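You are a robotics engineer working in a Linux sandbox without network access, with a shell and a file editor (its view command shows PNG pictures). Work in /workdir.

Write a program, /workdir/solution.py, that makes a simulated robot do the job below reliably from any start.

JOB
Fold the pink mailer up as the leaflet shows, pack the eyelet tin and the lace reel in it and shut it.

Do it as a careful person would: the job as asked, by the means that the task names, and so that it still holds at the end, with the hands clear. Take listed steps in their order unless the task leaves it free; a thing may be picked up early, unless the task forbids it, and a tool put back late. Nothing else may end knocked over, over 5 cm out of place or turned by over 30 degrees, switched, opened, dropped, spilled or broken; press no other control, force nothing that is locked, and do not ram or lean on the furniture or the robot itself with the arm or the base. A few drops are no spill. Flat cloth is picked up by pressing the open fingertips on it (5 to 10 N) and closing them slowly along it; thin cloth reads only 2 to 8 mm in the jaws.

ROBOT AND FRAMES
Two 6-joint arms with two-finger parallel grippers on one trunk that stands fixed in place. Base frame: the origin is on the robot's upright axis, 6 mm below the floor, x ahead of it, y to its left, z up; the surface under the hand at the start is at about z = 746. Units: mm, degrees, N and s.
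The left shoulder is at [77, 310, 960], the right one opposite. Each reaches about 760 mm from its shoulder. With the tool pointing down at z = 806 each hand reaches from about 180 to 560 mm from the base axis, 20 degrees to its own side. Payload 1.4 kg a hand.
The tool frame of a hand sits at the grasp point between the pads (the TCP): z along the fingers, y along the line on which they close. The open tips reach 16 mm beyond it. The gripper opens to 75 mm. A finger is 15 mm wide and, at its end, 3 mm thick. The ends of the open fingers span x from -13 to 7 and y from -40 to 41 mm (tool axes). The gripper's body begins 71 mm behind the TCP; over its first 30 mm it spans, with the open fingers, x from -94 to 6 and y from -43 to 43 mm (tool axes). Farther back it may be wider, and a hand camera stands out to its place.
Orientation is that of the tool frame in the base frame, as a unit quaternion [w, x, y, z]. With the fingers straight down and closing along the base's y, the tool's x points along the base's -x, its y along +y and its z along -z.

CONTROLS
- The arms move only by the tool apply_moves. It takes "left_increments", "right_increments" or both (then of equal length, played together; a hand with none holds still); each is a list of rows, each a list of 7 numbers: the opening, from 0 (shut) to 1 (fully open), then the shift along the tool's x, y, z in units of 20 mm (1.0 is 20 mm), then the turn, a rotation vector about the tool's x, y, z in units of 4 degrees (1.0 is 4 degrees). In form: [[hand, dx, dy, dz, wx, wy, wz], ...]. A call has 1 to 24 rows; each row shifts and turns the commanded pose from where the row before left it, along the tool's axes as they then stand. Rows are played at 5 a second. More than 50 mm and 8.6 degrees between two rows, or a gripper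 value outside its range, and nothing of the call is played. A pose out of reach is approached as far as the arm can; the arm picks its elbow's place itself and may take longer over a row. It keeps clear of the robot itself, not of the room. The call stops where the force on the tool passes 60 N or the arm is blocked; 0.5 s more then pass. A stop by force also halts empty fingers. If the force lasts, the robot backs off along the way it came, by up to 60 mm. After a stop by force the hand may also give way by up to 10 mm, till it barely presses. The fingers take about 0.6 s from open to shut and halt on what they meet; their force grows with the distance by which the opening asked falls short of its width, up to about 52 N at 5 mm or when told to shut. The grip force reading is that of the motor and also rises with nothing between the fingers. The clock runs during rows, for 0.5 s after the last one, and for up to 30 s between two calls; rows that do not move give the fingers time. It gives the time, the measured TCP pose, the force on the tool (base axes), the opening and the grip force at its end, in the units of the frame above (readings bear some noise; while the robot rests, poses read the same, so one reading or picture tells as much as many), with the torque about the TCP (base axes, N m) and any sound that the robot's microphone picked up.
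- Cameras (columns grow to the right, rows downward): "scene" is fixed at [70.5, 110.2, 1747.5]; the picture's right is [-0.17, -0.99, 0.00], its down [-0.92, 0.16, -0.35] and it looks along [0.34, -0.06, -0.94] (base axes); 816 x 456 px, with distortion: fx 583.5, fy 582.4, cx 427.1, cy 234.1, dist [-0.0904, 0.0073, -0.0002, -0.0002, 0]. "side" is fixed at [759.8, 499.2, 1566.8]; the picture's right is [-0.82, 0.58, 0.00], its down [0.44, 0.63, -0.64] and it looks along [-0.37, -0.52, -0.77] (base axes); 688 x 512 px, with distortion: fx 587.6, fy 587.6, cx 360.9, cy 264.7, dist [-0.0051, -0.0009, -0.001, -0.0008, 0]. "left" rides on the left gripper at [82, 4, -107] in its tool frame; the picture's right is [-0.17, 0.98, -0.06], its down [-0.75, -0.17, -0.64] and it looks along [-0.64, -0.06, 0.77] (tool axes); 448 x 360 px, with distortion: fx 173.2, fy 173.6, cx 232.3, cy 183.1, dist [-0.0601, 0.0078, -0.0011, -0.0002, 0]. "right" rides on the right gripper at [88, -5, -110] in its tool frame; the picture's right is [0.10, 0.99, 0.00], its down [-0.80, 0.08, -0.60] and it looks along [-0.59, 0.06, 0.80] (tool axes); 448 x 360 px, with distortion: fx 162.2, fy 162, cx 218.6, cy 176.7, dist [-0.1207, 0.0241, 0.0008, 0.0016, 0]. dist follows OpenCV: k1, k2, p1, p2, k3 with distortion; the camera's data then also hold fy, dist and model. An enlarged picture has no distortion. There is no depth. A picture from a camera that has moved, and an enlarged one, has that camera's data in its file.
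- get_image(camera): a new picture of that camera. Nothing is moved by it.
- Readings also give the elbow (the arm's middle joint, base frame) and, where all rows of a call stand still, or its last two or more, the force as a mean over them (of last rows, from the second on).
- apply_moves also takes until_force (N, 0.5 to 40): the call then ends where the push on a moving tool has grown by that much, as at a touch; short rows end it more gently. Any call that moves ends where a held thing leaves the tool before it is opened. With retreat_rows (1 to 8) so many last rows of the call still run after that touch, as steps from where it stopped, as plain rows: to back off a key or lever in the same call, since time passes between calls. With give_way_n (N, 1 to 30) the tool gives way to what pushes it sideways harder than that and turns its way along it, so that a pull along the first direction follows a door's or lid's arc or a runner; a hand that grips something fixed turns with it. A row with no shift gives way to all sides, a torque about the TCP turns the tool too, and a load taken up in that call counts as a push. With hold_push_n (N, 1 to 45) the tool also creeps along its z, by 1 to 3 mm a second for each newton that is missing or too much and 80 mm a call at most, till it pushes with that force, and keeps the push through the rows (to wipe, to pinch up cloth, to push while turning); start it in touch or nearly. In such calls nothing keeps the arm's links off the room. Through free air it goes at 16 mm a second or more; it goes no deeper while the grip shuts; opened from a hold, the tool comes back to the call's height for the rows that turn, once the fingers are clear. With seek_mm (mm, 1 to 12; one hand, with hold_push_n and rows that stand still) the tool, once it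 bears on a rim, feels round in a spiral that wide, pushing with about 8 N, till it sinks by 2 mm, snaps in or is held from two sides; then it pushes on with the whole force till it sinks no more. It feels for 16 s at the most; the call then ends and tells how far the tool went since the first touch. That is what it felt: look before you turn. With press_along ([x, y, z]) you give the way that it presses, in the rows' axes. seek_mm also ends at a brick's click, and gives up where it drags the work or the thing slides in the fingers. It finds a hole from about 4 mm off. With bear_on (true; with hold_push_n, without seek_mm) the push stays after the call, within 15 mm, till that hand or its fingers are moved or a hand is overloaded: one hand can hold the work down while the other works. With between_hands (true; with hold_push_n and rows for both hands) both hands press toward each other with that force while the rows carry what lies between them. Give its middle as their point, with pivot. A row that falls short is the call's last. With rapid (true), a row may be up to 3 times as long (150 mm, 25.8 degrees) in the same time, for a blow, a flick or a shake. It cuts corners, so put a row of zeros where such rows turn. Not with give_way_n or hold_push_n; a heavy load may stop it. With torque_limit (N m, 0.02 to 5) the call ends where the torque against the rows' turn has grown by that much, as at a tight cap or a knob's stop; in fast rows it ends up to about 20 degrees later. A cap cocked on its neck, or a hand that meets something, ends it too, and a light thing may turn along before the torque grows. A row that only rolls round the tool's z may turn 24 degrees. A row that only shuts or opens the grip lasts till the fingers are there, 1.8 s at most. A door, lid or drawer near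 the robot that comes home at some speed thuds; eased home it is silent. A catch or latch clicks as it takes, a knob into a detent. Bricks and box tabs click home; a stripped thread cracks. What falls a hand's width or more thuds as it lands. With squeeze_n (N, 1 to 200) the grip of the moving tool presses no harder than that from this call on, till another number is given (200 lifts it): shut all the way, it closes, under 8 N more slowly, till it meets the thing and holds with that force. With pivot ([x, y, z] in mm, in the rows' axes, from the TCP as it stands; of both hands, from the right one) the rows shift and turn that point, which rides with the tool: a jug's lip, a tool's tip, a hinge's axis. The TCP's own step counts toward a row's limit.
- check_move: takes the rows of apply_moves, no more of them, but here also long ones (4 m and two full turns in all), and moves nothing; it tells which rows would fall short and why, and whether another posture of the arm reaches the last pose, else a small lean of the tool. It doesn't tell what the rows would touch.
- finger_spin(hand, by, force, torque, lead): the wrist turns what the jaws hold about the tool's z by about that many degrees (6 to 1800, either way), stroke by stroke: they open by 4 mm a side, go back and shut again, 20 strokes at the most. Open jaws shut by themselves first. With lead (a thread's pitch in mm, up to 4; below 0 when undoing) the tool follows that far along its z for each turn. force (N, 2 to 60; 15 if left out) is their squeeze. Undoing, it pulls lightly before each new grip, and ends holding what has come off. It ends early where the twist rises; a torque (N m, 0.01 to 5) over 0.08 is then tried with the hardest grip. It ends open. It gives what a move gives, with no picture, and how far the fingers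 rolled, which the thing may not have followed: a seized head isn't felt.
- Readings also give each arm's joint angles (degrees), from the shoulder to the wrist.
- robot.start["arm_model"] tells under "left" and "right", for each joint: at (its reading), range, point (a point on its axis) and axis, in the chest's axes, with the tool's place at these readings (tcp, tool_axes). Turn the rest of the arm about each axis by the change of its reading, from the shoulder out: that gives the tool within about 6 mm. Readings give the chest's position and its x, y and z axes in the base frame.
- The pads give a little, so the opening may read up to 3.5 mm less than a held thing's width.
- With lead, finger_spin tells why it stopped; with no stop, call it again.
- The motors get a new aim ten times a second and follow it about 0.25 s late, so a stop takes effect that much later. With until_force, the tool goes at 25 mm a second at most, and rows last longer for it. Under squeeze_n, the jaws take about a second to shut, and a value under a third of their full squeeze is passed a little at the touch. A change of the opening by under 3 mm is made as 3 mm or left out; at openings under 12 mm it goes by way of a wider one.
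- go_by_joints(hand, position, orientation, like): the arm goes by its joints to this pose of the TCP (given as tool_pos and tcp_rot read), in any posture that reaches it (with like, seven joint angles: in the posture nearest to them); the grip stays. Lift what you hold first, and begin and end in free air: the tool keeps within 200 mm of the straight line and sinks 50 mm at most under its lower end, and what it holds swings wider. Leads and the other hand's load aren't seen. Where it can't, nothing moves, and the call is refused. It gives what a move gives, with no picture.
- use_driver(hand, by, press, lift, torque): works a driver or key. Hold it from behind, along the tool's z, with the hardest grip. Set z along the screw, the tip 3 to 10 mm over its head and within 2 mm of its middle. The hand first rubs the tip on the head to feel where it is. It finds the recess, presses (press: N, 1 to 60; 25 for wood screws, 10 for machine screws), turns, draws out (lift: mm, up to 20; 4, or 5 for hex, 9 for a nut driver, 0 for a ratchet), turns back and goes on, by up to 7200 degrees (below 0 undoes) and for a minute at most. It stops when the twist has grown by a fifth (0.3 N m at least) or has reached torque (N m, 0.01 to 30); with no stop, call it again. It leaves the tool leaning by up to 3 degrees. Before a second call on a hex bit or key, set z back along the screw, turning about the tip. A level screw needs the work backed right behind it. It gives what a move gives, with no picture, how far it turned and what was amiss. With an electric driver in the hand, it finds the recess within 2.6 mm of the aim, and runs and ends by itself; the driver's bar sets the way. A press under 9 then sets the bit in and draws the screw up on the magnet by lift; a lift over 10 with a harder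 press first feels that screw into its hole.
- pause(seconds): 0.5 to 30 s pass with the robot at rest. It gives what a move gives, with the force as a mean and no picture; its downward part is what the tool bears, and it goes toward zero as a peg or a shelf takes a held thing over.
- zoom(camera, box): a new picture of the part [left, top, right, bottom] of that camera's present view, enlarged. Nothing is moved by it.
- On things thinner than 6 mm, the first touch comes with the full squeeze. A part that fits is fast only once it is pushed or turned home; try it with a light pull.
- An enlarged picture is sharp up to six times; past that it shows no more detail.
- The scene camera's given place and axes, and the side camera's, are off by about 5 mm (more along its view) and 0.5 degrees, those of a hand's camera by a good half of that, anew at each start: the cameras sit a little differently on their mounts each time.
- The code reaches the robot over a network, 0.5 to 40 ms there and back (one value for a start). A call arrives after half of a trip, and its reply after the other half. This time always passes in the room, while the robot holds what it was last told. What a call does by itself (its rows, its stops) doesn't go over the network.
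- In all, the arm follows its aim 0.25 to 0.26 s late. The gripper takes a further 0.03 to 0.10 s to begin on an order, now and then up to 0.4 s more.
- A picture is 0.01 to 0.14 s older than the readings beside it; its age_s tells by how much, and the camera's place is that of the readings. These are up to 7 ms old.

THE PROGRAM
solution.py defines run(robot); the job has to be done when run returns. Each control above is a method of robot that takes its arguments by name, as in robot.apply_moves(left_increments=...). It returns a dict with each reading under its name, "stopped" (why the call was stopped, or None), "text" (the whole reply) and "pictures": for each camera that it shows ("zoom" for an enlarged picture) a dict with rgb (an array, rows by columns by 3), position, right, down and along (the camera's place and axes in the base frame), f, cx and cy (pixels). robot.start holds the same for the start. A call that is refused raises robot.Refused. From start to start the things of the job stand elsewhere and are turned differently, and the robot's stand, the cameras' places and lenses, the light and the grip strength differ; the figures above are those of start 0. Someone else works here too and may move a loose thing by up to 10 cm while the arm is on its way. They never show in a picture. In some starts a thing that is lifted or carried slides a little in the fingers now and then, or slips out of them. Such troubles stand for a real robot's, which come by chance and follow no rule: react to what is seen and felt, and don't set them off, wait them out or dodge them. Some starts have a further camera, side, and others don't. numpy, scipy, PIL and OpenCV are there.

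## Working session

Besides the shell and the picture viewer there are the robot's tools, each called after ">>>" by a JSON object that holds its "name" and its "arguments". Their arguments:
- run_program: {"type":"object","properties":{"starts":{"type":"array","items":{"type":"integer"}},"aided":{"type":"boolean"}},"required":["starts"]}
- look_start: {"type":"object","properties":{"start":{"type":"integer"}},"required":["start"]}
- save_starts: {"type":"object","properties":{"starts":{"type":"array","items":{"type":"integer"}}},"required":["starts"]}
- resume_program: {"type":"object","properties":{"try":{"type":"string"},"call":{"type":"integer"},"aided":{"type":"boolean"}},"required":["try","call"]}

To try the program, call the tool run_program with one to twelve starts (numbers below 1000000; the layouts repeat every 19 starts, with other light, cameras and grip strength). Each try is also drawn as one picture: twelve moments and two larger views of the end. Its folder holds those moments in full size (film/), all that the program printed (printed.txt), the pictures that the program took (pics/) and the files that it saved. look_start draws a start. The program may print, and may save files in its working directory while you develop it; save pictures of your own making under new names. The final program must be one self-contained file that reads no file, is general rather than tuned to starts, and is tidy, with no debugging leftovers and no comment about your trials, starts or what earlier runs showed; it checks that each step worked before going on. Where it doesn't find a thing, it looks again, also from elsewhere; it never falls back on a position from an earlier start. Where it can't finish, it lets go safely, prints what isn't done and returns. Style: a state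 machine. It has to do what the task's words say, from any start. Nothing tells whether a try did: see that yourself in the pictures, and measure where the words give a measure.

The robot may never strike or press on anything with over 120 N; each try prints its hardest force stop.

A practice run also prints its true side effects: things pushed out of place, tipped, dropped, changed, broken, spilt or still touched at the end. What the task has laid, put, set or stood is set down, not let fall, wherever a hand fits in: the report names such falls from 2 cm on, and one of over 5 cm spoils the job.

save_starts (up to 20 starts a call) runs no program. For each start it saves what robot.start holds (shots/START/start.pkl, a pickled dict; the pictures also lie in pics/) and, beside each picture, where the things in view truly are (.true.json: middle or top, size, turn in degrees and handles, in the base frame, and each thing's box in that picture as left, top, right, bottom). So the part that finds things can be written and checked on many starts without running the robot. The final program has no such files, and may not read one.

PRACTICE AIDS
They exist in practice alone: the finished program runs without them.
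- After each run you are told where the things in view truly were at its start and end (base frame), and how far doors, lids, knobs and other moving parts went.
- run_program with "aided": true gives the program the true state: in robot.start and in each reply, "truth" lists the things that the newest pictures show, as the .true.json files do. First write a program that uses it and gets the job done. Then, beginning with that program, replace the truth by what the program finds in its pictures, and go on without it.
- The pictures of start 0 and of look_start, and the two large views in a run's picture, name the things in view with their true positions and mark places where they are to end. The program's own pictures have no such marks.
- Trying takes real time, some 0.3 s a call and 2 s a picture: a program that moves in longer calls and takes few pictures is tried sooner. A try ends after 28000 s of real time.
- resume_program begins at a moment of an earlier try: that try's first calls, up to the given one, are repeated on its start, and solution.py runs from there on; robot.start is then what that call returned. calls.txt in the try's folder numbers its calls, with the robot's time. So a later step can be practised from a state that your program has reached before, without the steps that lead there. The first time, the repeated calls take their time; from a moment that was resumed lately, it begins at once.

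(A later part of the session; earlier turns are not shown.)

>>> {"name": "run_program", "arguments": {"starts": [350,355,359,360,361,362,363,364,365,366,367,369]}}

```text
start 350: the program ran to its end; ended at 1101 s after 495 calls; force stops 0; side effects: none; picture: runs/164_start350/film.png
truly, at the start (base frame, mm): pink mailer middle [369.0, 134.0, 740.0], turned -69.0 degrees; eyelet tin middle [570.0, 6.0, 746.0], turned -132.0 degrees; pink mailer inside top [373.0, 136.0, 741.0], turned -69.0 degrees; lace reel middle [415.0, 370.0, 747.0], turned 105.0 degrees; pink mailer left wall top middle [319.0, 268.0, 740.0], turned to -0.0 degrees (shut 90.0, open 0.0); pink mailer left inner wall middle [307.0, 299.0, 740.0], turned to -0.0 degrees (shut 90.0, open 0.0); pink mailer left outer wall middle [330.0, 236.0, 740.0], turned to -0.0 degrees (shut 90.0, open 0.0); yellow baby t-shirt middle [484.0, -269.0, 760.0], its own corners (two of the hem, then the upper outer ends) [[443.0, -360.0, 740.0], [488.0, -335.0, 760.0], [593.0, -325.0, 741.0], [426.0, -188.0, 739.0]], the middle of its top edge [575.0, -278.0, 747.0], 26% lying open; pink mailer left front ear middle [262.0, 197.0, 740.0], turned to -0.0 degrees (shut 90.0, open 0.0); pink mailer left back ear middle [408.0, 252.0, 740.0], turned to 0.0 degrees (shut 90.0, open 0.0); pink mailer front wall middle [295.0, 106.0, 740.0], turned to 0.0 degrees (shut 90.0, open 0.0); pink mailer back wall middle [444.0, 162.0, 740.0], turned to -0.0 degrees (shut 90.0, open 0.0); pink mailer left lid wing middle [485.0, 273.0, 740.0], turned to 0.0 degrees (shut 90.0, open 0.0); book page middle [248.0, 481.0, 751.0], turned -77.0 degrees; board rest middle [294.0, 492.0, 743.0],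 turned -77.0 degrees; book page middle [341.0, 503.0, 751.0], turned -77.0 degrees
truly, at the end (base frame, mm): pink mailer middle [385.0, -25.0, 740.0], turned -90.0 degrees; eyelet tin middle [386.0, 3.0, 749.0], turned 175.0 degrees; pink mailer inside top [389.0, -25.0, 741.0], turned -90.0 degrees; lace reel middle [385.0, -54.0, 750.0], turned 101.0 degrees; yellow baby t-shirt middle [484.0, -269.0, 760.0], its own corners (two of the hem, then the upper outer ends) [[443.0, -360.0, 740.0], [488.0, -334.0, 760.0], [593.0, -325.0, 742.0], [427.0, -190.0, 743.0]], the middle of its top edge [575.0, -278.0, 747.0], 26% lying open; pink mailer left wall top middle [385.0, 50.0, 801.0], turned to 94.8 degrees (shut 90.0, open 0.0); pink mailer right wall top middle [385.0, -101.0, 801.0], turned to 86.8 degrees (shut 90.0, open 0.0); pink mailer left outer wall middle [385.0, 53.0, 771.0], turned to 89.6 degrees (shut 90.0, open 0.0); pink mailer left back ear middle [412.0, 50.0, 768.0], turned to 89.4 degrees (shut 90.0, open 0.0); pink mailer right outer wall middle [385.0, -104.0, 771.0], turned to 89.5 degrees (shut 90.0, open 0.0); pink mailer left inner wall middle [385.0, 46.0, 771.0], turned to 84.5 degrees (shut 90.0, open 0.0); pink mailer right back ear middle [412.0, -100.0, 768.0], turned to 89.4 degrees (shut 90.0, open 0.0); pink mailer right inner wall middle [385.0, -97.0, 772.0], turned to 92.5 degrees (shut 90.0, open 0.0); pink mailer left lid wing middle [387.0, 37.0, 777.0], turned to 100.9 degrees (shut 90.0, open 0.0); pink mailer left front ear middle [357.0, 50.0, 769.0], turned to 89.5 degrees (shut 90.0, open 0.0); pink mailer right lid wing middle [387.0, -90.0, 777.0], turned to 96.1 degrees (shut 90.0, open 0.0)
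truly, parts that move: pink mailer left wall top turns from 90 (shut) to 0 (open) degrees: -0 at the start, -0 to 95.1 on the way, 94.8 at the end; pink mailer left inner wall turns from 90 (shut) to 0 (open) degrees: -0 at the start, -0 to 109 on the way, 84.5 at the end; pink mailer left outer wall turns from 90 (shut) to 0 (open) degrees: -0 at the start, -0 to 91.2 on the way, 89.6 at the end; pink mailer left front ear turns from 90 (shut) to 0 (open) degrees: -0 at the start, -14.1 to 172 on the way, 89.5 at the end; pink mailer left back ear turns from 90 (shut) to 0 (open) degrees: 0 at the start, 0 to 172 on the way, 89.4 at the end; pink mailer front wall turns from 90 (shut) to 0 (open) degrees: 0 at the start, 0 to 141.6 on the way, 89.2 at the end; pink mailer back wall turns from 90 (shut) to 0 (open) degrees: -0 at the start, -0.1 to 91.3 on the way, 91.2 at the end; pink mailer left lid wing turns from 90 (shut) to 0 (open) degrees: 0 at the start, -1.4 to 172 on the way, 100.9 at the end
pack the eyelet tin: the eyelet tin is not where it lay
The mailer is folded, packed and shut.

start 355: the program ran to its end; ended at 1151 s after 499 calls; force stops 0; side effects: none; picture: runs/164_start355/film.png
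truly, at the start (base frame, mm): pink mailer middle [290.0, 125.0, 746.0], turned -91.0 degrees; eyelet tin middle [420.0, -139.0, 753.0], turned 141.0 degrees; pink mailer inside top [294.0, 125.0, 748.0], turned -91.0 degrees; lace reel middle [412.0, 330.0, 754.0], turned 23.0 degrees; yellow baby t-shirt middle [426.0, -325.0, 766.0], its own corners (two of the hem, then the upper outer ends) [[384.0, -416.0, 746.0], [429.0, -391.0, 766.0], [534.0, -382.0, 747.0], [369.0, -243.0, 746.0]], the middle of its top edge [517.0, -335.0, 753.0], 26% lying open; pink mailer left wall top middle [294.0, 267.0, 746.0], turned to -0.0 degrees (shut 90.0, open 0.0); pink mailer left outer wall middle [293.0, 234.0, 746.0], turned to -0.0 degrees (shut 90.0, open 0.0); pink mailer left inner wall middle [294.0, 300.0, 746.0], turned to -0.0 degrees (shut 90.0, open 0.0); pink mailer left back ear middle [370.0, 219.0, 746.0], turned to 0.0 degrees (shut 90.0, open 0.0); pink mailer left front ear middle [214.0, 223.0, 746.0], turned to -0.0 degrees (shut 90.0, open 0.0); pink mailer back wall middle [370.0, 123.0, 746.0], turned to -0.0 degrees (shut 90.0, open 0.0); book page middle [276.0, 426.0, 758.0], turned -85.0 degrees; pink mailer front wall middle [211.0, 127.0, 746.0], turned to 0.0 degrees (shut 90.0, open 0.0); pink mailer left lid wing middle [449.0, 210.0, 746.0], turned to 0.0 degrees (shut 90.0, open 0.0); board rest middle [234.0, 423.0, 750.0], turned -85.0 degrees; book page middle [192.0, 419.0, 758.0], turned -85.0 degrees
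truly, at the end (base frame, mm): pink mailer middle [378.0, -33.0, 746.0], turned -92.0 degrees; eyelet tin middle [380.0, -66.0, 756.0], turned -177.0 degrees; pink mailer inside top [382.0, -33.0, 748.0], turned -92.0 degrees; lace reel middle [378.0, -6.0, 757.0], turned 10.0 degrees; yellow baby t-shirt middle [426.0, -325.0, 766.0], its own corners (two of the hem, then the upper outer ends) [[384.0, -416.0, 746.0], [429.0, -391.0, 766.0], [535.0, -382.0, 748.0], [369.0, -243.0, 746.0]], the middle of its top edge [517.0, -335.0, 753.0], 26% lying open; pink mailer right wall top middle [375.0, -108.0, 807.0], turned to 86.6 degrees (shut 90.0, open 0.0); pink mailer left wall top middle [381.0, 43.0, 807.0], turned to 87.5 degrees (shut 90.0, open 0.0); pink mailer right outer wall middle [375.0, -111.0, 777.0], turned to 89.6 degrees (shut 90.0, open 0.0); pink mailer right back ear middle [402.0, -109.0, 775.0], turned to 89.8 degrees (shut 90.0, open 0.0); pink mailer left outer wall middle [382.0, 46.0, 777.0], turned to 89.6 degrees (shut 90.0, open 0.0); pink mailer left back ear middle [408.0, 41.0, 775.0], turned to 89.9 degrees (shut 90.0, open 0.0); pink mailer right inner wall middle [376.0, -104.0, 778.0], turned to 92.7 degrees (shut 90.0, open 0.0); pink mailer left inner wall middle [381.0, 39.0, 778.0], turned to 91.8 degrees (shut 90.0, open 0.0); pink mailer right lid wing middle [377.0, -97.0, 783.0], turned to 95.7 degrees (shut 90.0, open 0.0); pink mailer left front ear middle [353.0, 43.0, 775.0], turned to 89.9 degrees (shut 90.0, open 0.0); pink mailer left lid wing middle [383.0, 30.0, 783.0], turned to 100.7 degrees (shut 90.0, open 0.0)
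truly, parts that move: pink mailer left wall top turns from 90 (shut) to 0 (open) degrees: -0 at the start, -0.1 to 91.7 on the way, 87.5 at the end; pink mailer left outer wall turns from 90 (shut) to 0 (open) degrees: -0 at the start, -0 to 91.2 on the way, 89.6 at the end; pink mailer left inner wall turns from 90 (shut) to 0 (open) degrees: -0 at the start, -0.1 to 110.2 on the way, 91.8 at the end; pink mailer left back ear turns from 90 (shut) to 0 (open) degrees: 0 at the start, 0 to 172 on the way, 89.9 at the end; pink mailer left front ear turns from 90 (shut) to 0 (open) degrees: -0 at the start, -14.7 to 172 on the way, 89.9 at the end; pink mailer back wall turns from 90 (shut) to 0 (open) degrees: -0 at the start, -0.1 to 91.3 on the way, 91.3 at the end; pink mailer front wall turns from 90 (shut) to 0 (open) degrees: 0 at the start, 0 to 141.9 on the way, 89.2 at the end; pink mailer left lid wing turns from 90 (shut) to 0 (open) degrees: 0 at the start, -1.1 to 170.2 on the way, 100.7 at the end
The mailer is folded, packed and shut.

start 359: the program ran to its end; ended at 1081 s after 482 calls; force stops 0; side effects: none; picture: runs/164_start359/film.png
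truly, at the start (base frame, mm): pink mailer middle [390.0, 85.0, 742.0], turned -95.0 degrees; eyelet tin middle [589.0, 230.0, 749.0], turned 172.0 degrees; pink mailer inside top [394.0, 85.0, 743.0], turned -95.0 degrees; lace reel middle [491.0, -199.0, 750.0], turned -46.0 degrees; pink mailer right front ear middle [304.0, -4.0, 742.0], turned to -0.0 degrees (shut 90.0, open 0.0); pink mailer right inner wall middle [375.0, -90.0, 742.0], turned to -0.0 degrees (shut 90.0, open 0.0); pink mailer right wall top middle [378.0, -57.0, 742.0], turned to -0.0 degrees (shut 90.0, open 0.0); pink mailer right outer wall middle [381.0, -24.0, 742.0], turned to -0.0 degrees (shut 90.0, open 0.0); pink mailer front wall middle [312.0, 92.0, 742.0], turned to 0.0 degrees (shut 90.0, open 0.0); pink mailer right back ear middle [460.0, -18.0, 742.0], turned to 0.0 degrees (shut 90.0, open 0.0); spacer strip middle [402.0, 521.0, 753.0], turned -3.0 degrees; spacer strip middle [400.0, 478.0, 747.0], turned -1.0 degrees; spacer strip middle [404.0, 564.0, 753.0], turned -3.0 degrees; book page middle [374.0, 368.0, 754.0], turned -81.0 degrees; pink mailer back wall middle [470.0, 78.0, 742.0], turned to -0.0 degrees (shut 90.0, open 0.0); spacer strip middle [406.0, 606.0, 753.0], turned -3.0 degrees
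truly, at the end (base frame, mm): pink mailer middle [392.0, -32.0, 742.0], turned -90.0 degrees; eyelet tin middle [394.0, 1.0, 752.0], turned 179.0 degrees; pink mailer inside top [396.0, -32.0, 743.0], turned -90.0 degrees; lace reel middle [396.0, -60.0, 753.0], turned -58.0 degrees; yellow baby t-shirt middle [426.0, -413.0, 762.0], its own corners (two of the hem, then the upper outer ends) [[361.0, -489.0, 742.0], [412.0, -477.0, 762.0], [515.0, -497.0, 743.0], [393.0, -319.0, 741.0]], the middle of its top edge [511.0, -447.0, 749.0], 26% lying open; pink mailer right wall top middle [393.0, -107.0, 803.0], turned to 86.6 degrees (shut 90.0, open 0.0); pink mailer left wall top middle [392.0, 43.0, 803.0], turned to 94.7 degrees (shut 90.0, open 0.0); pink mailer right outer wall middle [393.0, -111.0, 773.0], turned to 89.6 degrees (shut 90.0, open 0.0); pink mailer right back ear middle [420.0, -107.0, 770.0], turned to 89.4 degrees (shut 90.0, open 0.0); pink mailer left outer wall middle [392.0, 47.0, 773.0], turned to 89.6 degrees (shut 90.0, open 0.0); pink mailer left back ear middle [419.0, 43.0, 770.0], turned to 89.4 degrees (shut 90.0, open 0.0); pink mailer right inner wall middle [393.0, -103.0, 774.0], turned to 92.8 degrees (shut 90.0, open 0.0); pink mailer right front ear middle [365.0, -107.0, 771.0], turned to 89.4 degrees (shut 90.0, open 0.0); pink mailer left inner wall middle [392.0, 39.0, 773.0], turned to 84.6 degrees (shut 90.0, open 0.0); pink mailer right lid wing middle [394.0, -96.0, 779.0], turned to 98.8 degrees (shut 90.0, open 0.0); book page middle [374.0, 368.0, 754.0], turned -81.0 degrees
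truly, parts that move: pink mailer right front ear turns from 90 (shut) to 0 (open) degrees: -0 at the start, -16.3 to 172 on the way, 89.4 at the end; pink mailer right inner wall turns from 90 (shut) to 0 (open) degrees: -0 at the start, -0 to 110 on the way, 92.8 at the end; pink mailer right wall top turns from 90 (shut) to 0 (open) degrees: -0 at the start, -0 to 98.8 on the way, 86.6 at the end; pink mailer right outer wall turns from 90 (shut) to 0 (open) degrees: -0 at the start, -0 to 90.7 on the way, 89.6 at the end; pink mailer front wall turns from 90 (shut) to 0 (open) degrees: 0 at the start, 0 to 142.2 on the way, 89.2 at the end; pink mailer right back ear turns from 90 (shut) to 0 (open) degrees: 0 at the start, 0 to 172 on the way, 89.4 at the end; pink mailer back wall turns from 90 (shut) to 0 (open) degrees: -0 at the start, -0.1 to 91.3 on the way, 91.3 at the end; pink mailer left inner wall turns from 90 (shut) to 0 (open) degrees: -0 at the start, -0 to 109.6 on the way, 84.6 at the end
The mailer is folded, packed and shut.

start 360: the program ran to its end; ended at 1057 s after 466 calls; force stops 0; side effects: none; picture: runs/164_start360/film.png
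truly, at the start (base frame, mm): pink mailer middle [304.0, 71.0, 734.0], turned -125.0 degrees; eyelet tin middle [524.0, 195.0, 742.0], turned -126.0 degrees; pink mailer inside top [307.0, 69.0, 736.0], turned -125.0 degrees; lace reel middle [372.0, -297.0, 742.0], turned 16.0 degrees; spacer strip middle [313.0, 451.0, 744.0], turned 23.0 degrees; spacer strip middle [325.0, 502.0, 744.0], turned 8.0 degrees; pink mailer right back ear middle [312.0, -52.0, 734.0], turned to 0.0 degrees (shut 90.0, open 0.0); pink mailer right lid wing middle [381.0, -92.0, 734.0], turned to 0.0 degrees (shut 90.0, open 0.0); board rest middle [334.0, 545.0, 738.0], turned -10.0 degrees; spacer strip middle [361.0, 536.0, 744.0], turned -10.0 degrees; book page middle [298.0, 338.0, 747.0], turned -105.0 degrees; spacer strip middle [334.0, 594.0, 744.0], turned -41.0 degrees; pink mailer right wall top middle [221.0, -45.0, 734.0], turned to -0.0 degrees (shut 90.0, open 0.0); pink mailer right outer wall middle [241.0, -18.0, 734.0], turned to -0.0 degrees (shut 90.0, open 0.0); pink mailer right inner wall middle [202.0, -72.0, 734.0], turned to -0.0 degrees (shut 90.0, open 0.0); pink mailer back wall middle [369.0, 26.0, 734.0], turned to -0.0 degrees (shut 90.0, open 0.0)
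truly, at the end (base frame, mm): pink mailer middle [381.0, -28.0, 734.0], turned -90.0 degrees; eyelet tin middle [383.0, 1.0, 745.0], turned 178.0 degrees; pink mailer inside top [385.0, -28.0, 736.0], turned -90.0 degrees; lace reel middle [384.0, -59.0, 745.0], turned 13.0 degrees; book page middle [388.0, 314.0, 747.0], turned -105.0 degrees; board rest middle [343.0, 326.0, 738.0], turned -105.0 degrees; pink mailer left wall top middle [381.0, 47.0, 795.0], turned to 93.2 degrees (shut 90.0, open 0.0); pink mailer right wall top middle [381.0, -103.0, 796.0], turned to 86.8 degrees (shut 90.0, open 0.0); pink mailer left outer wall middle [381.0, 51.0, 765.0], turned to 89.6 degrees (shut 90.0, open 0.0); pink mailer left back ear middle [408.0, 47.0, 763.0], turned to 89.4 degrees (shut 90.0, open 0.0); pink mailer right outer wall middle [381.0, -107.0, 765.0], turned to 89.6 degrees (shut 90.0, open 0.0); pink mailer right back ear middle [408.0, -103.0, 763.0], turned to 89.4 degrees (shut 90.0, open 0.0); pink mailer left inner wall middle [381.0, 43.0, 765.0], turned to 86.1 degrees (shut 90.0, open 0.0); pink mailer right inner wall middle [381.0, -99.0, 766.0], turned to 92.5 degrees (shut 90.0, open 0.0); book page middle [298.0, 338.0, 747.0], turned -105.0 degrees; pink mailer left front ear middle [353.0, 47.0, 764.0], turned to 89.4 degrees (shut 90.0, open 0.0)
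truly, parts that move: pink mailer right back ear turns from 90 (shut) to 0 (open) degrees: 0 at the start, 0 to 172 on the way, 89.4 at the end; pink mailer right lid wing turns from 90 (shut) to 0 (open) degrees: 0 at the start, -0.5 to 171.5 on the way, 94.2 at the end; pink mailer right wall top turns from 90 (shut) to 0 (open) degrees: -0 at the start, -0 to 99 on the way, 86.8 at the end; pink mailer right outer wall turns from 90 (shut) to 0 (open) degrees: -0 at the start, -0 to 90.5 on the way, 89.6 at the end; pink mailer right inner wall turns from 90 (shut) to 0 (open) degrees: -0 at the start, -0 to 109.8 on the way, 92.5 at the end; pink mailer back wall turns from 90 (shut) to 0 (open) degrees: -0 at the start, -0 to 91.3 on the way, 91.2 at the end; pink mailer left front ear turns from 90 (shut) to 0 (open) degrees: -0 at the start, -17 to 172 on the way, 89.4 at the end; pink mailer left inner wall turns from 90 (shut) to 0 (open) degrees: -0 at the start, -0 to 108.9 on the way, 86.1 at the end
The mailer is folded, packed and shut.

start 361: the program ran to its end; ended at 1063 s after 450 calls; force stops 0; side effects: none; picture: runs/164_start361/film.png
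truly, at the start (base frame, mm): pink mailer middle [334.0, -16.0, 748.0], turned -101.0 degrees; eyelet tin middle [511.0, 215.0, 754.0], turned -42.0 degrees; pink mailer inside top [338.0, -17.0, 749.0], turned -101.0 degrees; lace reel middle [435.0, -224.0, 755.0], turned 5.0 degrees; spacer strip middle [227.0, 436.0, 759.0], turned 12.0 degrees; board rest middle [239.0, 494.0, 752.0], turned -6.0 degrees; spacer strip middle [240.0, 534.0, 759.0], turned -12.0 degrees; spacer strip middle [237.0, 389.0, 759.0], turned 12.0 degrees; spacer strip middle [178.0, 485.0, 755.0], turned -26.0 degrees; book back board middle [359.0, 513.0, 769.0], turned -78.0 degrees; spacer strip middle [197.0, 577.0, 756.0], turned 12.0 degrees; book page middle [276.0, 301.0, 760.0], turned -78.0 degrees; book page middle [356.0, 318.0, 760.0], turned -78.0 degrees; board rest middle [316.0, 310.0, 751.0], turned -78.0 degrees; yellow baby t-shirt middle [488.0, -456.0, 768.0], its own corners (two of the hem, then the upper outer ends) [[445.0, -546.0, 748.0], [491.0, -521.0, 768.0], [596.0, -514.0, 749.0], [432.0, -373.0, 747.0]], the middle of its top edge [579.0, -466.0, 754.0], 26% lying open; thumb nut middle [421.0, 359.0, 752.0], turned 143.0 degrees
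truly, at the end (base frame, mm): pink mailer middle [383.0, -31.0, 748.0], turned -90.0 degrees; eyelet tin middle [386.0, -2.0, 757.0], turned -1.0 degrees; pink mailer inside top [387.0, -31.0, 749.0], turned -90.0 degrees; lace reel middle [386.0, -58.0, 758.0], turned 0.0 degrees; thumb nut middle [466.0, 308.0, 752.0], turned 102.0 degrees; book page middle [356.0, 318.0, 760.0], turned -78.0 degrees; pink mailer right wall top middle [382.0, -106.0, 809.0], turned to 86.6 degrees (shut 90.0, open 0.0); pink mailer left wall top middle [384.0, 44.0, 809.0], turned to 94.7 degrees (shut 90.0, open 0.0); board rest middle [316.0, 310.0, 751.0], turned -78.0 degrees; pink mailer right outer wall middle [382.0, -109.0, 779.0], turned to 89.6 degrees (shut 90.0, open 0.0); pink mailer right back ear middle [409.0, -106.0, 776.0], turned to 89.4 degrees (shut 90.0, open 0.0); thumb nut middle [421.0, 359.0, 752.0], turned 143.0 degrees; pink mailer left outer wall middle [384.0, 48.0, 779.0], turned to 89.6 degrees (shut 90.0, open 0.0); pink mailer right inner wall middle [382.0, -102.0, 780.0], turned to 92.7 degrees (shut 90.0, open 0.0); pink mailer left back ear middle [411.0, 44.0, 776.0], turned to 89.4 degrees (shut 90.0, open 0.0); pink mailer right lid wing middle [384.0, -95.0, 785.0], turned to 96.2 degrees (shut 90.0, open 0.0)
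truly, parts that move: pink mailer left inner wall turns from 90 (shut) to 0 (open) degrees: -0 at the start, -0 to 110.1 on the way, 84.6 at the end; pink mailer left wall top turns from 90 (shut) to 0 (open) degrees: -0 at the start, -0 to 95.5 on the way, 94.7 at the end; pink mailer left outer wall turns from 90 (shut) to 0 (open) degrees: -0 at the start, -0 to 90.9 on the way, 89.6 at the end; pink mailer left back ear turns from 90 (shut) to 0 (open) degrees: 0 at the start, 0 to 172 on the way, 89.4 at the end; pink mailer left front ear turns from 90 (shut) to 0 (open) degrees: -0 at the start, -39 to 172 on the way, 89.4 at the end; pink mailer left lid wing turns from 90 (shut) to 0 (open) degrees: 0 at the start, -1.5 to 170.5 on the way, 101 at the end; pink mailer back wall turns from 90 (shut) to 0 (open) degrees: -0 at the start, -0 to 91.3 on the way, 91.2 at the end; pink mailer lid turns from 90 (shut) to 0 (open) degrees: -0 at the start, -4.5 to 91.5 on the way, 91.5 at the end
The mailer is folded, packed and shut.

start 362: the program ran to its end; ended at 1130 s after 513 calls; force stops 0; side effects: none; picture: runs/164_start362/film.png
truly, at the start (base frame, mm): pink mailer middle [266.0, 50.0, 742.0], turned -93.0 degrees; eyelet tin middle [370.0, 323.0, 749.0], turned -50.0 degrees; pink mailer inside top [270.0, 50.0, 744.0], turned -93.0 degrees; lace reel middle [392.0, -189.0, 750.0], turned 140.0 degrees; yellow baby t-shirt middle [341.0, -371.0, 762.0], its own corners (two of the hem, then the upper outer ends) [[293.0, -458.0, 743.0], [340.0, -437.0, 763.0], [446.0, -436.0, 744.0], [291.0, -285.0, 742.0]], the middle of its top edge [431.0, -387.0, 749.0], 26% lying open; pink mailer left wall top middle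 [273.0, 193.0, 742.0], turned to -0.0 degrees (shut 90.0, open 0.0); pink mailer left outer wall middle [272.0, 159.0, 742.0], turned to -0.0 degrees (shut 90.0, open 0.0); pink mailer left inner wall middle [275.0, 226.0, 742.0], turned to -0.0 degrees (shut 90.0, open 0.0); pink mailer left back ear middle [349.0, 143.0, 742.0], turned to 0.0 degrees (shut 90.0, open 0.0); pink mailer left front ear middle [193.0, 150.0, 742.0], turned to -0.0 degrees (shut 90.0, open 0.0); pink mailer back wall middle [346.0, 46.0, 742.0], turned to -0.0 degrees (shut 90.0, open 0.0); pink mailer front wall middle [187.0, 54.0, 742.0], turned to 0.0 degrees (shut 90.0, open 0.0); pink mailer left lid wing middle [428.0, 132.0, 742.0], turned to 0.0 degrees (shut 90.0, open 0.0); book page middle [235.0, 407.0, 755.0], turned -73.0 degrees; pink mailer lid middle [424.0, 43.0, 742.0], turned to -0.0 degrees (shut 90.0, open 0.0); book page middle [154.0, 383.0, 755.0], turned -73.0 degrees
truly, at the end (base frame, mm): pink mailer middle [382.0, -24.0, 742.0], turned -91.0 degrees; eyelet tin middle [388.0, 7.0, 752.0], turned -3.0 degrees; pink mailer inside top [386.0, -24.0, 744.0], turned -91.0 degrees; lace reel middle [384.0, -53.0, 753.0], turned 118.0 degrees; yellow baby t-shirt middle [341.0, -371.0, 762.0], its own corners (two of the hem, then the upper outer ends) [[293.0, -458.0, 743.0], [340.0, -437.0, 763.0], [446.0, -436.0, 744.0], [291.0, -285.0, 742.0]], the middle of its top edge [431.0, -387.0, 749.0], 26% lying open; pink mailer left wall top middle [383.0, 51.0, 803.0], turned to 94.2 degrees (shut 90.0, open 0.0); pink mailer right wall top middle [382.0, -100.0, 804.0], turned to 86.6 degrees (shut 90.0, open 0.0); mailer leaflet middle [609.0, 202.0, 874.0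], turned -70.0 degrees; pink mailer left outer wall middle [383.0, 54.0, 773.0], turned to 89.6 degrees (shut 90.0, open 0.0); pink mailer right outer wall middle [382.0, -103.0, 773.0], turned to 89.6 degrees (shut 90.0, open 0.0); pink mailer left back ear middle [410.0, 50.0, 771.0], turned to 89.9 degrees (shut 90.0, open 0.0); pink mailer right back ear middle [409.0, -100.0, 771.0], turned to 89.4 degrees (shut 90.0, open 0.0); pink mailer left inner wall middle [383.0, 47.0, 773.0], turned to 85.1 degrees (shut 90.0, open 0.0); pink mailer right inner wall middle [382.0, -96.0, 774.0], turned to 92.7 degrees (shut 90.0, open 0.0); pink mailer left front ear middle [355.0, 51.0, 772.0], turned to 89.9 degrees (shut 90.0, open 0.0); pink mailer right lid wing middle [383.0, -89.0, 779.0], turned to 96.9 degrees (shut 90.0, open 0.0)
truly, parts that move: pink mailer left wall top turns from 90 (shut) to 0 (open) degrees: -0 at the start, -0 to 94.3 on the way, 94.2 at the end; pink mailer left outer wall turns from 90 (shut) to 0 (open) degrees: -0 at the start, -0 to 90.8 on the way, 89.6 at the end; pink mailer left inner wall turns from 90 (shut) to 0 (open) degrees: -0 at the start, -0 to 109.6 on the way, 85.1 at the end; pink mailer left back ear turns from 90 (shut) to 0 (open) degrees: 0 at the start, 0 to 172 on the way, 89.9 at the end; pink mailer left front ear turns from 90 (shut) to 0 (open) degrees: -0 at the start, -14.1 to 172 on the way, 89.9 at the end; pink mailer back wall turns from 90 (shut) to 0 (open) degrees: -0 at the start, -0.3 to 91.3 on the way, 91.3 at the end; pink mailer front wall turns from 90 (shut) to 0 (open) degrees: 0 at the start, 0 to 141.6 on the way, 89.2 at the end; pink mailer left lid wing turns from 90 (shut) to 0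 (open) degrees: 0 at the start, -1.5 to 172 on the way, 100.7 at the end
pack the eyelet tin: the eyelet tin is not where it lay
The mailer is folded, packed and shut.

start 363: the program ran to its end; ended at 1146 s after 498 calls; force stops 0; side effects: none; picture: runs/164_start363/film.png
truly, at the start (base frame, mm): pink mailer middle [381.0, -137.0, 743.0], turned -97.0 degrees; eyelet tin middle [517.0, 48.0, 750.0], turned 59.0 degrees; pink mailer inside top [385.0, -138.0, 744.0], turned -97.0 degrees; lace reel middle [427.0, -336.0, 750.0], turned 111.0 degrees; pink mailer right front ear middle [293.0, -224.0, 743.0], turned to -0.0 degrees (shut 90.0, open 0.0); pink mailer right outer wall middle [369.0, -245.0, 743.0], turned to -0.0 degrees (shut 90.0, open 0.0); pink mailer right wall top middle [365.0, -279.0, 743.0], turned to -0.0 degrees (shut 90.0, open 0.0); pink mailer right inner wall middle [361.0, -312.0, 743.0], turned to -0.0 degrees (shut 90.0, open 0.0); pink mailer front wall middle [303.0, -128.0, 743.0], turned to 0.0 degrees (shut 90.0, open 0.0); spacer strip middle [449.0, 363.0, 754.0], turned -25.0 degrees; spacer strip middle [452.0, 398.0, 754.0], turned -11.0 degrees; spacer strip middle [433.0, 302.0, 752.0], turned -11.0 degrees; pink mailer right back ear middle [448.0, -242.0, 743.0], turned to 0.0 degrees (shut 90.0, open 0.0); board rest middle [473.0, 397.0, 747.0], turned -44.0 degrees; pink mailer back wall middle [460.0, -146.0, 743.0], turned to -0.0 degrees (shut 90.0, open 0.0); spacer strip middle [471.0, 493.0, 749.0], turned -11.0 degrees
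truly, at the end (base frame, mm): pink mailer middle [382.0, -32.0, 743.0], turned -90.0 degrees; eyelet tin middle [384.0, -60.0, 753.0], turned 1.0 degrees; pink mailer inside top [386.0, -32.0, 744.0], turned -90.0 degrees; lace reel middle [386.0, -4.0, 753.0], turned 121.0 degrees; book page middle [427.0, 209.0, 754.0], turned -101.0 degrees; board rest middle [473.0, 200.0, 746.0], turned -101.0 degrees; spacer strip middle [433.0, 302.0, 752.0], turned -11.0 degrees; book page middle [519.0, 190.0, 754.0], turned -101.0 degrees; pink mailer left wall top middle [382.0, 43.0, 804.0], turned to 90.0 degrees (shut 90.0, open 0.0); pink mailer right wall top middle [382.0, -107.0, 804.0], turned to 87.2 degrees (shut 90.0, open 0.0); pink mailer left outer wall middle [382.0, 47.0, 774.0], turned to 89.6 degrees (shut 90.0, open 0.0); pink mailer left back ear middle [409.0, 43.0, 772.0], turned to 90.0 degrees (shut 90.0, open 0.0); pink mailer right outer wall middle [382.0, -110.0, 774.0], turned to 89.5 degrees (shut 90.0, open 0.0); pink mailer right back ear middle [409.0, -107.0, 772.0], turned to 89.4 degrees (shut 90.0, open 0.0); pink mailer left inner wall middle [382.0, 39.0, 774.0], turned to 89.3 degrees (shut 90.0, open 0.0); pink mailer left lid wing middle [383.0, 33.0, 780.0], turned to 95.7 degrees (shut 90.0, open 0.0)
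truly, parts that move: pink mailer right front ear turns from 90 (shut) to 0 (open) degrees: -0 at the start, -17.6 to 172 on the way, 89.4 at the end; pink mailer right outer wall turns from 90 (shut) to 0 (open) degrees: -0 at the start, -0 to 90.6 on the way, 89.5 at the end; pink mailer right wall top turns from 90 (shut) to 0 (open) degrees: -0 at the start, -0 to 98.6 on the way, 87.2 at the end; pink mailer right inner wall turns from 90 (shut) to 0 (open) degrees: -0 at the start, -0 to 111 on the way, 92.2 at the end; pink mailer front wall turns from 90 (shut) to 0 (open) degrees: 0 at the start, 0 to 142.7 on the way, 89.2 at the end; pink mailer right back ear turns from 90 (shut) to 0 (open) degrees: 0 at the start, 0 to 172 on the way, 89.4 at the end; pink mailer back wall turns from 90 (shut) to 0 (open) degrees: -0 at the start, -0.1 to 91.3 on the way, 91.3 at the end; pink mailer left inner wall turns from 90 (shut) to 0 (open) degrees: -0 at the start, -0 to 109.6 on the way, 89.3 at the end
The mailer is folded, packed and shut.

start 364: the program ran to its end; ended at 1151 s after 501 calls; force stops 0; side effects: none; picture: runs/164_start364/film.png
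truly, at the start (base frame, mm): pink mailer middle [363.0, -92.0, 744.0], turned -91.0 degrees; eyelet tin middle [591.0, 98.0, 752.0], turned -33.0 degrees; pink mailer inside top [367.0, -92.0, 746.0], turned -91.0 degrees; lace reel middle [594.0, -360.0, 751.0], turned -3.0 degrees; yellow baby t-shirt middle [322.0, -553.0, 764.0], its own corners (two of the hem, then the upper outer ends) [[243.0, -614.0, 745.0], [295.0, -612.0, 765.0], [392.0, -653.0, 746.0], [309.0, -454.0, 744.0]], the middle of its top edge [398.0, -603.0, 751.0], 26% lying open; board rest middle [461.0, 431.0, 748.0], turned -13.0 degrees; spacer strip middle [488.0, 361.0, 753.0], turned -15.0 degrees; spacer strip middle [500.0, 408.0, 752.0], turned -15.0 degrees; spacer strip middle [494.0, 311.0, 751.0], turned -31.0 degrees; spacer strip middle [529.0, 481.0, 751.0], turned -8.0 degrees; spacer strip middle [525.0, 503.0, 752.0], turned -15.0 degrees; book page middle [438.0, 186.0, 757.0], turned -97.0 degrees; board rest middle [479.0, 181.0, 748.0], turned -97.0 degrees; pink mailer right inner wall middle [360.0, -268.0, 744.0], turned to -0.0 degrees (shut 90.0, open 0.0); book page middle [520.0, 176.0, 757.0], turned -97.0 degrees; book page middle [590.0, 580.0, 756.0], turned -119.0 degrees
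truly, at the end (base frame, mm): pink mailer middle [375.0, -26.0, 744.0], turned -97.0 degrees; eyelet tin middle [382.0, 4.0, 755.0], turned -10.0 degrees; pink mailer inside top [379.0, -26.0, 746.0], turned -97.0 degrees; lace reel middle [374.0, -55.0, 754.0], turned 0.0 degrees; book page middle [438.0, 186.0, 757.0], turned -97.0 degrees; board rest middle [479.0, 181.0, 748.0], turned -97.0 degrees; book page middle [520.0, 176.0, 757.0], turned -97.0 degrees; pink mailer left wall top middle [384.0, 49.0, 805.0], turned to 94.7 degrees (shut 90.0, open 0.0); spacer strip middle [494.0, 311.0, 751.0], turned -31.0 degrees; pink mailer right wall top middle [366.0, -100.0, 806.0], turned to 86.3 degrees (shut 90.0, open 0.0); pink mailer left outer wall middle [384.0, 52.0, 775.0], turned to 89.6 degrees (shut 90.0, open 0.0); pink mailer right back ear middle [393.0, -103.0, 773.0], turned to 89.8 degrees (shut 90.0, open 0.0); pink mailer right outer wall middle [366.0, -104.0, 775.0], turned to 89.6 degrees (shut 90.0, open 0.0); pink mailer left back ear middle [411.0, 46.0, 773.0], turned to 89.8 degrees (shut 90.0, open 0.0); pink mailer left front ear middle [356.0, 52.0, 774.0], turned to 89.9 degrees (shut 90.0, open 0.0); pink mailer left inner wall middle [383.0, 45.0, 775.0], turned to 84.6 degrees (shut 90.0, open 0.0)
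truly, parts that move: pink mailer right inner wall turns from 90 (shut) to 0 (open) degrees: -0 at the start, -0.1 to 108.3 on the way, 93 at the end; pink mailer right wall top turns from 90 (shut) to 0 (open) degrees: -0 at the start, -0.1 to 98.6 on the way, 86.3 at the end; pink mailer right front ear turns from 90 (shut) to 0 (open) degrees: -0 at the start, -21.3 to 172 on the way, 89.8 at the end; pink mailer right outer wall turns from 90 (shut) to 0 (open) degrees: -0 at the start, -0 to 90.7 on the way, 89.6 at the end; pink mailer right back ear turns from 90 (shut) to 0 (open) degrees: 0 at the start, 0 to 172 on the way, 89.8 at the end; pink mailer left inner wall turns from 90 (shut) to 0 (open) degrees: -0 at the start, -0 to 110 on the way, 84.6 at the end; pink mailer left wall top turns from 90 (shut) to 0 (open) degrees: -0 at the start, -0 to 95 on the way, 94.7 at the end; pink mailer left outer wall turns from 90 (shut) to 0 (open) degrees: -0 at the start, -0 to 91.6 on the way, 89.6 at the end
The mailer is folded, packed and shut.

start 365: the program ran to its end; ended at 1185 s after 517 calls; force stops 0; side effects: none; picture: runs/164_start365/film.png
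truly, at the start (base frame, mm): pink mailer middle [436.0, -11.0, 743.0], turned -81.0 degrees; eyelet tin middle [687.0, 296.0, 750.0], turned -120.0 degrees; pink mailer inside top [440.0, -11.0, 745.0], turned -81.0 degrees; lace reel middle [616.0, -177.0, 751.0], turned -180.0 degrees; spacer strip middle [440.0, 521.0, 754.0], turned -3.0 degrees; spacer strip middle [437.0, 474.0, 744.0], turned -3.0 degrees; yellow baby t-shirt middle [452.0, -408.0, 763.0], its own corners (two of the hem, then the upper outer ends) [[387.0, -483.0, 743.0], [438.0, -472.0, 763.0], [541.0, -493.0, 745.0], [421.0, -313.0, 743.0]], the middle of its top edge [537.0, -442.0, 750.0], 26% lying open; spacer strip middle [443.0, 569.0, 754.0], turned -3.0 degrees; board rest middle [422.0, 603.0, 747.0], turned 20.0 degrees; spacer strip middle [446.0, 617.0, 753.0], turned -4.0 degrees; book page middle [461.0, 335.0, 755.0], turned -114.0 degrees; spacer strip middle [448.0, 665.0, 751.0], turned -4.0 degrees; board rest middle [502.0, 316.0, 746.0], turned -114.0 degrees; book page middle [543.0, 298.0, 755.0], turned -114.0 degrees; thumb nut middle [582.0, 389.0, 748.0], turned 45.0 degrees; book back board middle [587.0, 561.0, 765.0], turned -93.0 degrees
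truly, at the end (base frame, mm): pink mailer middle [374.0, -23.0, 743.0], turned -90.0 degrees; eyelet tin middle [378.0, 5.0, 753.0], turned 177.0 degrees; pink mailer inside top [378.0, -23.0, 745.0], turned -90.0 degrees; lace reel middle [378.0, -51.0, 754.0], turned 175.0 degrees; book page middle [461.0, 335.0, 755.0], turned -114.0 degrees; pink mailer left wall top middle [374.0, 52.0, 804.0], turned to 94.6 degrees (shut 90.0, open 0.0); pink mailer right wall top middle [374.0, -99.0, 804.0], turned to 88.1 degrees (shut 90.0, open 0.0); board rest middle [502.0, 316.0, 746.0], turned -114.0 degrees; yellow baby t-shirt middle [452.0, -408.0, 763.0], its own corners (two of the hem, then the upper outer ends) [[387.0, -483.0, 743.0], [438.0, -472.0, 763.0], [541.0, -493.0, 745.0], [421.0, -313.0, 743.0]], the middle of its top edge [537.0, -442.0, 750.0], 26% lying open; pink mailer left outer wall middle [374.0, 55.0, 774.0], turned to 89.6 degrees (shut 90.0, open 0.0); pink mailer left back ear middle [401.0, 52.0, 772.0], turned to 89.4 degrees (shut 90.0, open 0.0); pink mailer right outer wall middle [374.0, -102.0, 774.0], turned to 89.5 degrees (shut 90.0, open 0.0); book page middle [543.0, 298.0, 755.0], turned -114.0 degrees; pink mailer right back ear middle [401.0, -99.0, 772.0], turned to 89.4 degrees (shut 90.0, open 0.0); pink mailer left inner wall middle [374.0, 48.0, 774.0], turned to 84.7 degrees (shut 90.0, open 0.0); pink mailer right inner wall middle [374.0, -95.0, 775.0], turned to 91.2 degrees (shut 90.0, open 0.0)
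truly, parts that move: pink mailer left inner wall turns from 90 (shut) to 0 (open) degrees: -0 at the start, -0 to 110.2 on the way, 84.7 at the end; pink mailer right inner wall turns from 90 (shut) to 0 (open) degrees: -0 at the start, -0 to 110.3 on the way, 91.2 at the end; pink mailer left wall top turns from 90 (shut) to 0 (open) degrees: -0 at the start, -0 to 94.9 on the way, 94.6 at the end; pink mailer left outer wall turns from 90 (shut) to 0 (open) degrees: -0 at the start, -0.2 to 91.2 on the way, 89.6 at the end; pink mailer left back ear turns from 90 (shut) to 0 (open) degrees: 0 at the start, 0 to 172 on the way, 89.4 at the end; pink mailer left front ear turns from 90 (shut) to 0 (open) degrees: -0 at the start, -14.8 to 172 on the way, 89.4 at the end; pink mailer left lid wing turns from 90 (shut) to 0 (open) degrees: 0 at the start, -1.5 to 170.6 on the way, 101.2 at the end; pink mailer back wall turns from 90 (shut) to 0 (open) degrees: -0 at the start, -0 to 91.3 on the way, 91.3 at the end
The mailer is folded, packed and shut.

start 366: the program ran to its end; ended at 1089 s after 478 calls; force stops 0; side effects: none; picture: runs/164_start366/film.png
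truly, at the start (base frame, mm): pink mailer middle [234.0, 114.0, 734.0], turned -90.0 degrees; eyelet tin middle [370.0, 318.0, 741.0], turned -57.0 degrees; pink mailer inside top [238.0, 114.0, 736.0], turned -90.0 degrees; lace reel middle [479.0, 22.0, 741.0], turned 160.0 degrees; yellow baby t-shirt middle [372.0, -384.0, 754.0], its own corners (two of the hem, then the upper outer ends) [[325.0, -472.0, 734.0], [372.0, -450.0, 755.0], [477.0, -446.0, 736.0], [319.0, -299.0, 734.0]], the middle of its top edge [462.0, -398.0, 741.0], 26% lying open; rose button middle [376.0, 397.0, 740.0], turned 149.0 degrees; book page middle [255.0, 405.0, 746.0], turned -77.0 degrees; pink mailer left inner wall middle [233.0, 290.0, 734.0], turned to -0.0 degrees (shut 90.0, open 0.0); thumb nut middle [332.0, 436.0, 738.0], turned 47.0 degrees; pink mailer left wall top middle [233.0, 257.0, 734.0], turned to -0.0 degrees (shut 90.0, open 0.0); pink mailer left back ear middle [311.0, 211.0, 734.0], turned to 0.0 degrees (shut 90.0, open 0.0); board rest middle [215.0, 396.0, 738.0], turned -77.0 degrees; pink mailer left outer wall middle [233.0, 223.0, 734.0], turned to -0.0 degrees (shut 90.0, open 0.0); pink mailer left lid wing middle [390.0, 204.0, 734.0], turned to 0.0 degrees (shut 90.0, open 0.0); book page middle [175.0, 387.0, 746.0], turned -77.0 degrees; thumb nut middle [373.0, 478.0, 738.0], turned 63.0 degrees
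truly, at the end (base frame, mm): pink mailer middle [385.0, -25.0, 734.0], turned -90.0 degrees; eyelet tin middle [388.0, 3.0, 744.0], turned -2.0 degrees; pink mailer inside top [389.0, -25.0, 736.0], turned -90.0 degrees; lace reel middle [389.0, -54.0, 744.0], turned -160.0 degrees; yellow baby t-shirt middle [372.0, -384.0, 754.0], its own corners (two of the hem, then the upper outer ends) [[325.0, -472.0, 734.0], [372.0, -450.0, 755.0], [477.0, -446.0, 736.0], [319.0, -299.0, 734.0]], the middle of its top edge [462.0, -398.0, 741.0], 26% lying open; pink mailer left wall top middle [385.0, 50.0, 795.0], turned to 94.8 degrees (shut 90.0, open 0.0); pink mailer right wall top middle [385.0, -100.0, 795.0], turned to 88.7 degrees (shut 90.0, open 0.0); pink mailer left outer wall middle [385.0, 54.0, 765.0], turned to 89.6 degrees (shut 90.0, open 0.0); pink mailer left back ear middle [412.0, 50.0, 763.0], turned to 89.4 degrees (shut 90.0, open 0.0); pink mailer right outer wall middle [385.0, -103.0, 765.0], turned to 89.5 degrees (shut 90.0, open 0.0); pink mailer right back ear middle [412.0, -100.0, 763.0], turned to 89.4 degrees (shut 90.0, open 0.0); pink mailer left inner wall middle [385.0, 46.0, 765.0], turned to 84.5 degrees (shut 90.0, open 0.0); pink mailer right inner wall middle [385.0, -96.0, 766.0], turned to 90.6 degrees (shut 90.0, open 0.0); pink mailer left lid wing middle [386.0, 38.0, 771.0], turned to 99.3 degrees (shut 90.0, open 0.0); pink mailer left front ear middle [357.0, 50.0, 764.0], turned to 89.4 degrees (shut 90.0, open 0.0); mailer leaflet middle [618.0, 256.0, 865.0], turned -76.0 degrees
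truly, parts that move: pink mailer left inner wall turns from 90 (shut) to 0 (open) degrees: -0 at the start, -0 to 110 on the way, 84.5 at the end; pink mailer left wall top turns from 90 (shut) to 0 (open) degrees: -0 at the start, -0 to 95 on the way, 94.8 at the end; pink mailer left back ear turns from 90 (shut) to 0 (open) degrees: 0 at the start, 0 to 172 on the way, 89.4 at the end; pink mailer left outer wall turns from 90 (shut) to 0 (open) degrees: -0 at the start, -0 to 91.1 on the way, 89.6 at the end; pink mailer left lid wing turns from 90 (shut) to 0 (open) degrees: 0 at the start, -1 to 169.4 on the way, 99.3 at the end; pink mailer left front ear turns from 90 (shut) to 0 (open) degrees: -0 at the start, -14.2 to 172 on the way, 89.4 at the end; pink mailer back wall turns from 90 (shut) to 0 (open) degrees: -0 at the start, -0 to 91.3 on the way, 91.3 at the end; pink mailer lid turns from 90 (shut) to 0 (open) degrees: -0 at the start, -4 to 91.5 on the way, 91.5 at the end
The mailer is folded, packed and shut.

start 367: the program ran to its end; ended at 1100 s after 492 calls; force stops 0; side effects: none; picture: runs/164_start367/film.png
truly, at the start (base frame, mm): pink mailer middle [429.0, 142.0, 742.0], turned -77.0 degrees; eyelet tin middle [597.0, 7.0, 749.0], turned 24.0 degrees; pink mailer inside top [433.0, 143.0, 743.0], turned -77.0 degrees; lace reel middle [538.0, 385.0, 750.0], turned 135.0 degrees; spacer strip middle [264.0, 632.0, 751.0], turned 13.0 degrees; spacer strip middle [252.0, 566.0, 749.0], turned 37.0 degrees; spacer strip middle [285.0, 539.0, 751.0], turned 12.0 degrees; board rest middle [275.0, 635.0, 745.0], turned 24.0 degrees; spacer strip middle [244.0, 673.0, 751.0], turned 6.0 degrees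; spacer strip middle [244.0, 724.0, 751.0], turned 13.0 degrees; book page middle [319.0, 449.0, 754.0], turned -77.0 degrees; book back board middle [406.0, 664.0, 762.0], turned -77.0 degrees; board rest middle [364.0, 460.0, 746.0], turned -77.0 degrees; book page middle [410.0, 470.0, 754.0], turned -77.0 degrees; yellow baby t-shirt middle [543.0, -305.0, 762.0], its own corners (two of the hem, then the upper outer ends) [[501.0, -395.0, 742.0], [546.0, -370.0, 762.0], [651.0, -362.0, 743.0], [486.0, -223.0, 741.0]], the middle of its top edge [634.0, -314.0, 748.0], 26% lying open; thumb nut middle [490.0, 566.0, 746.0], turned 119.0 degrees
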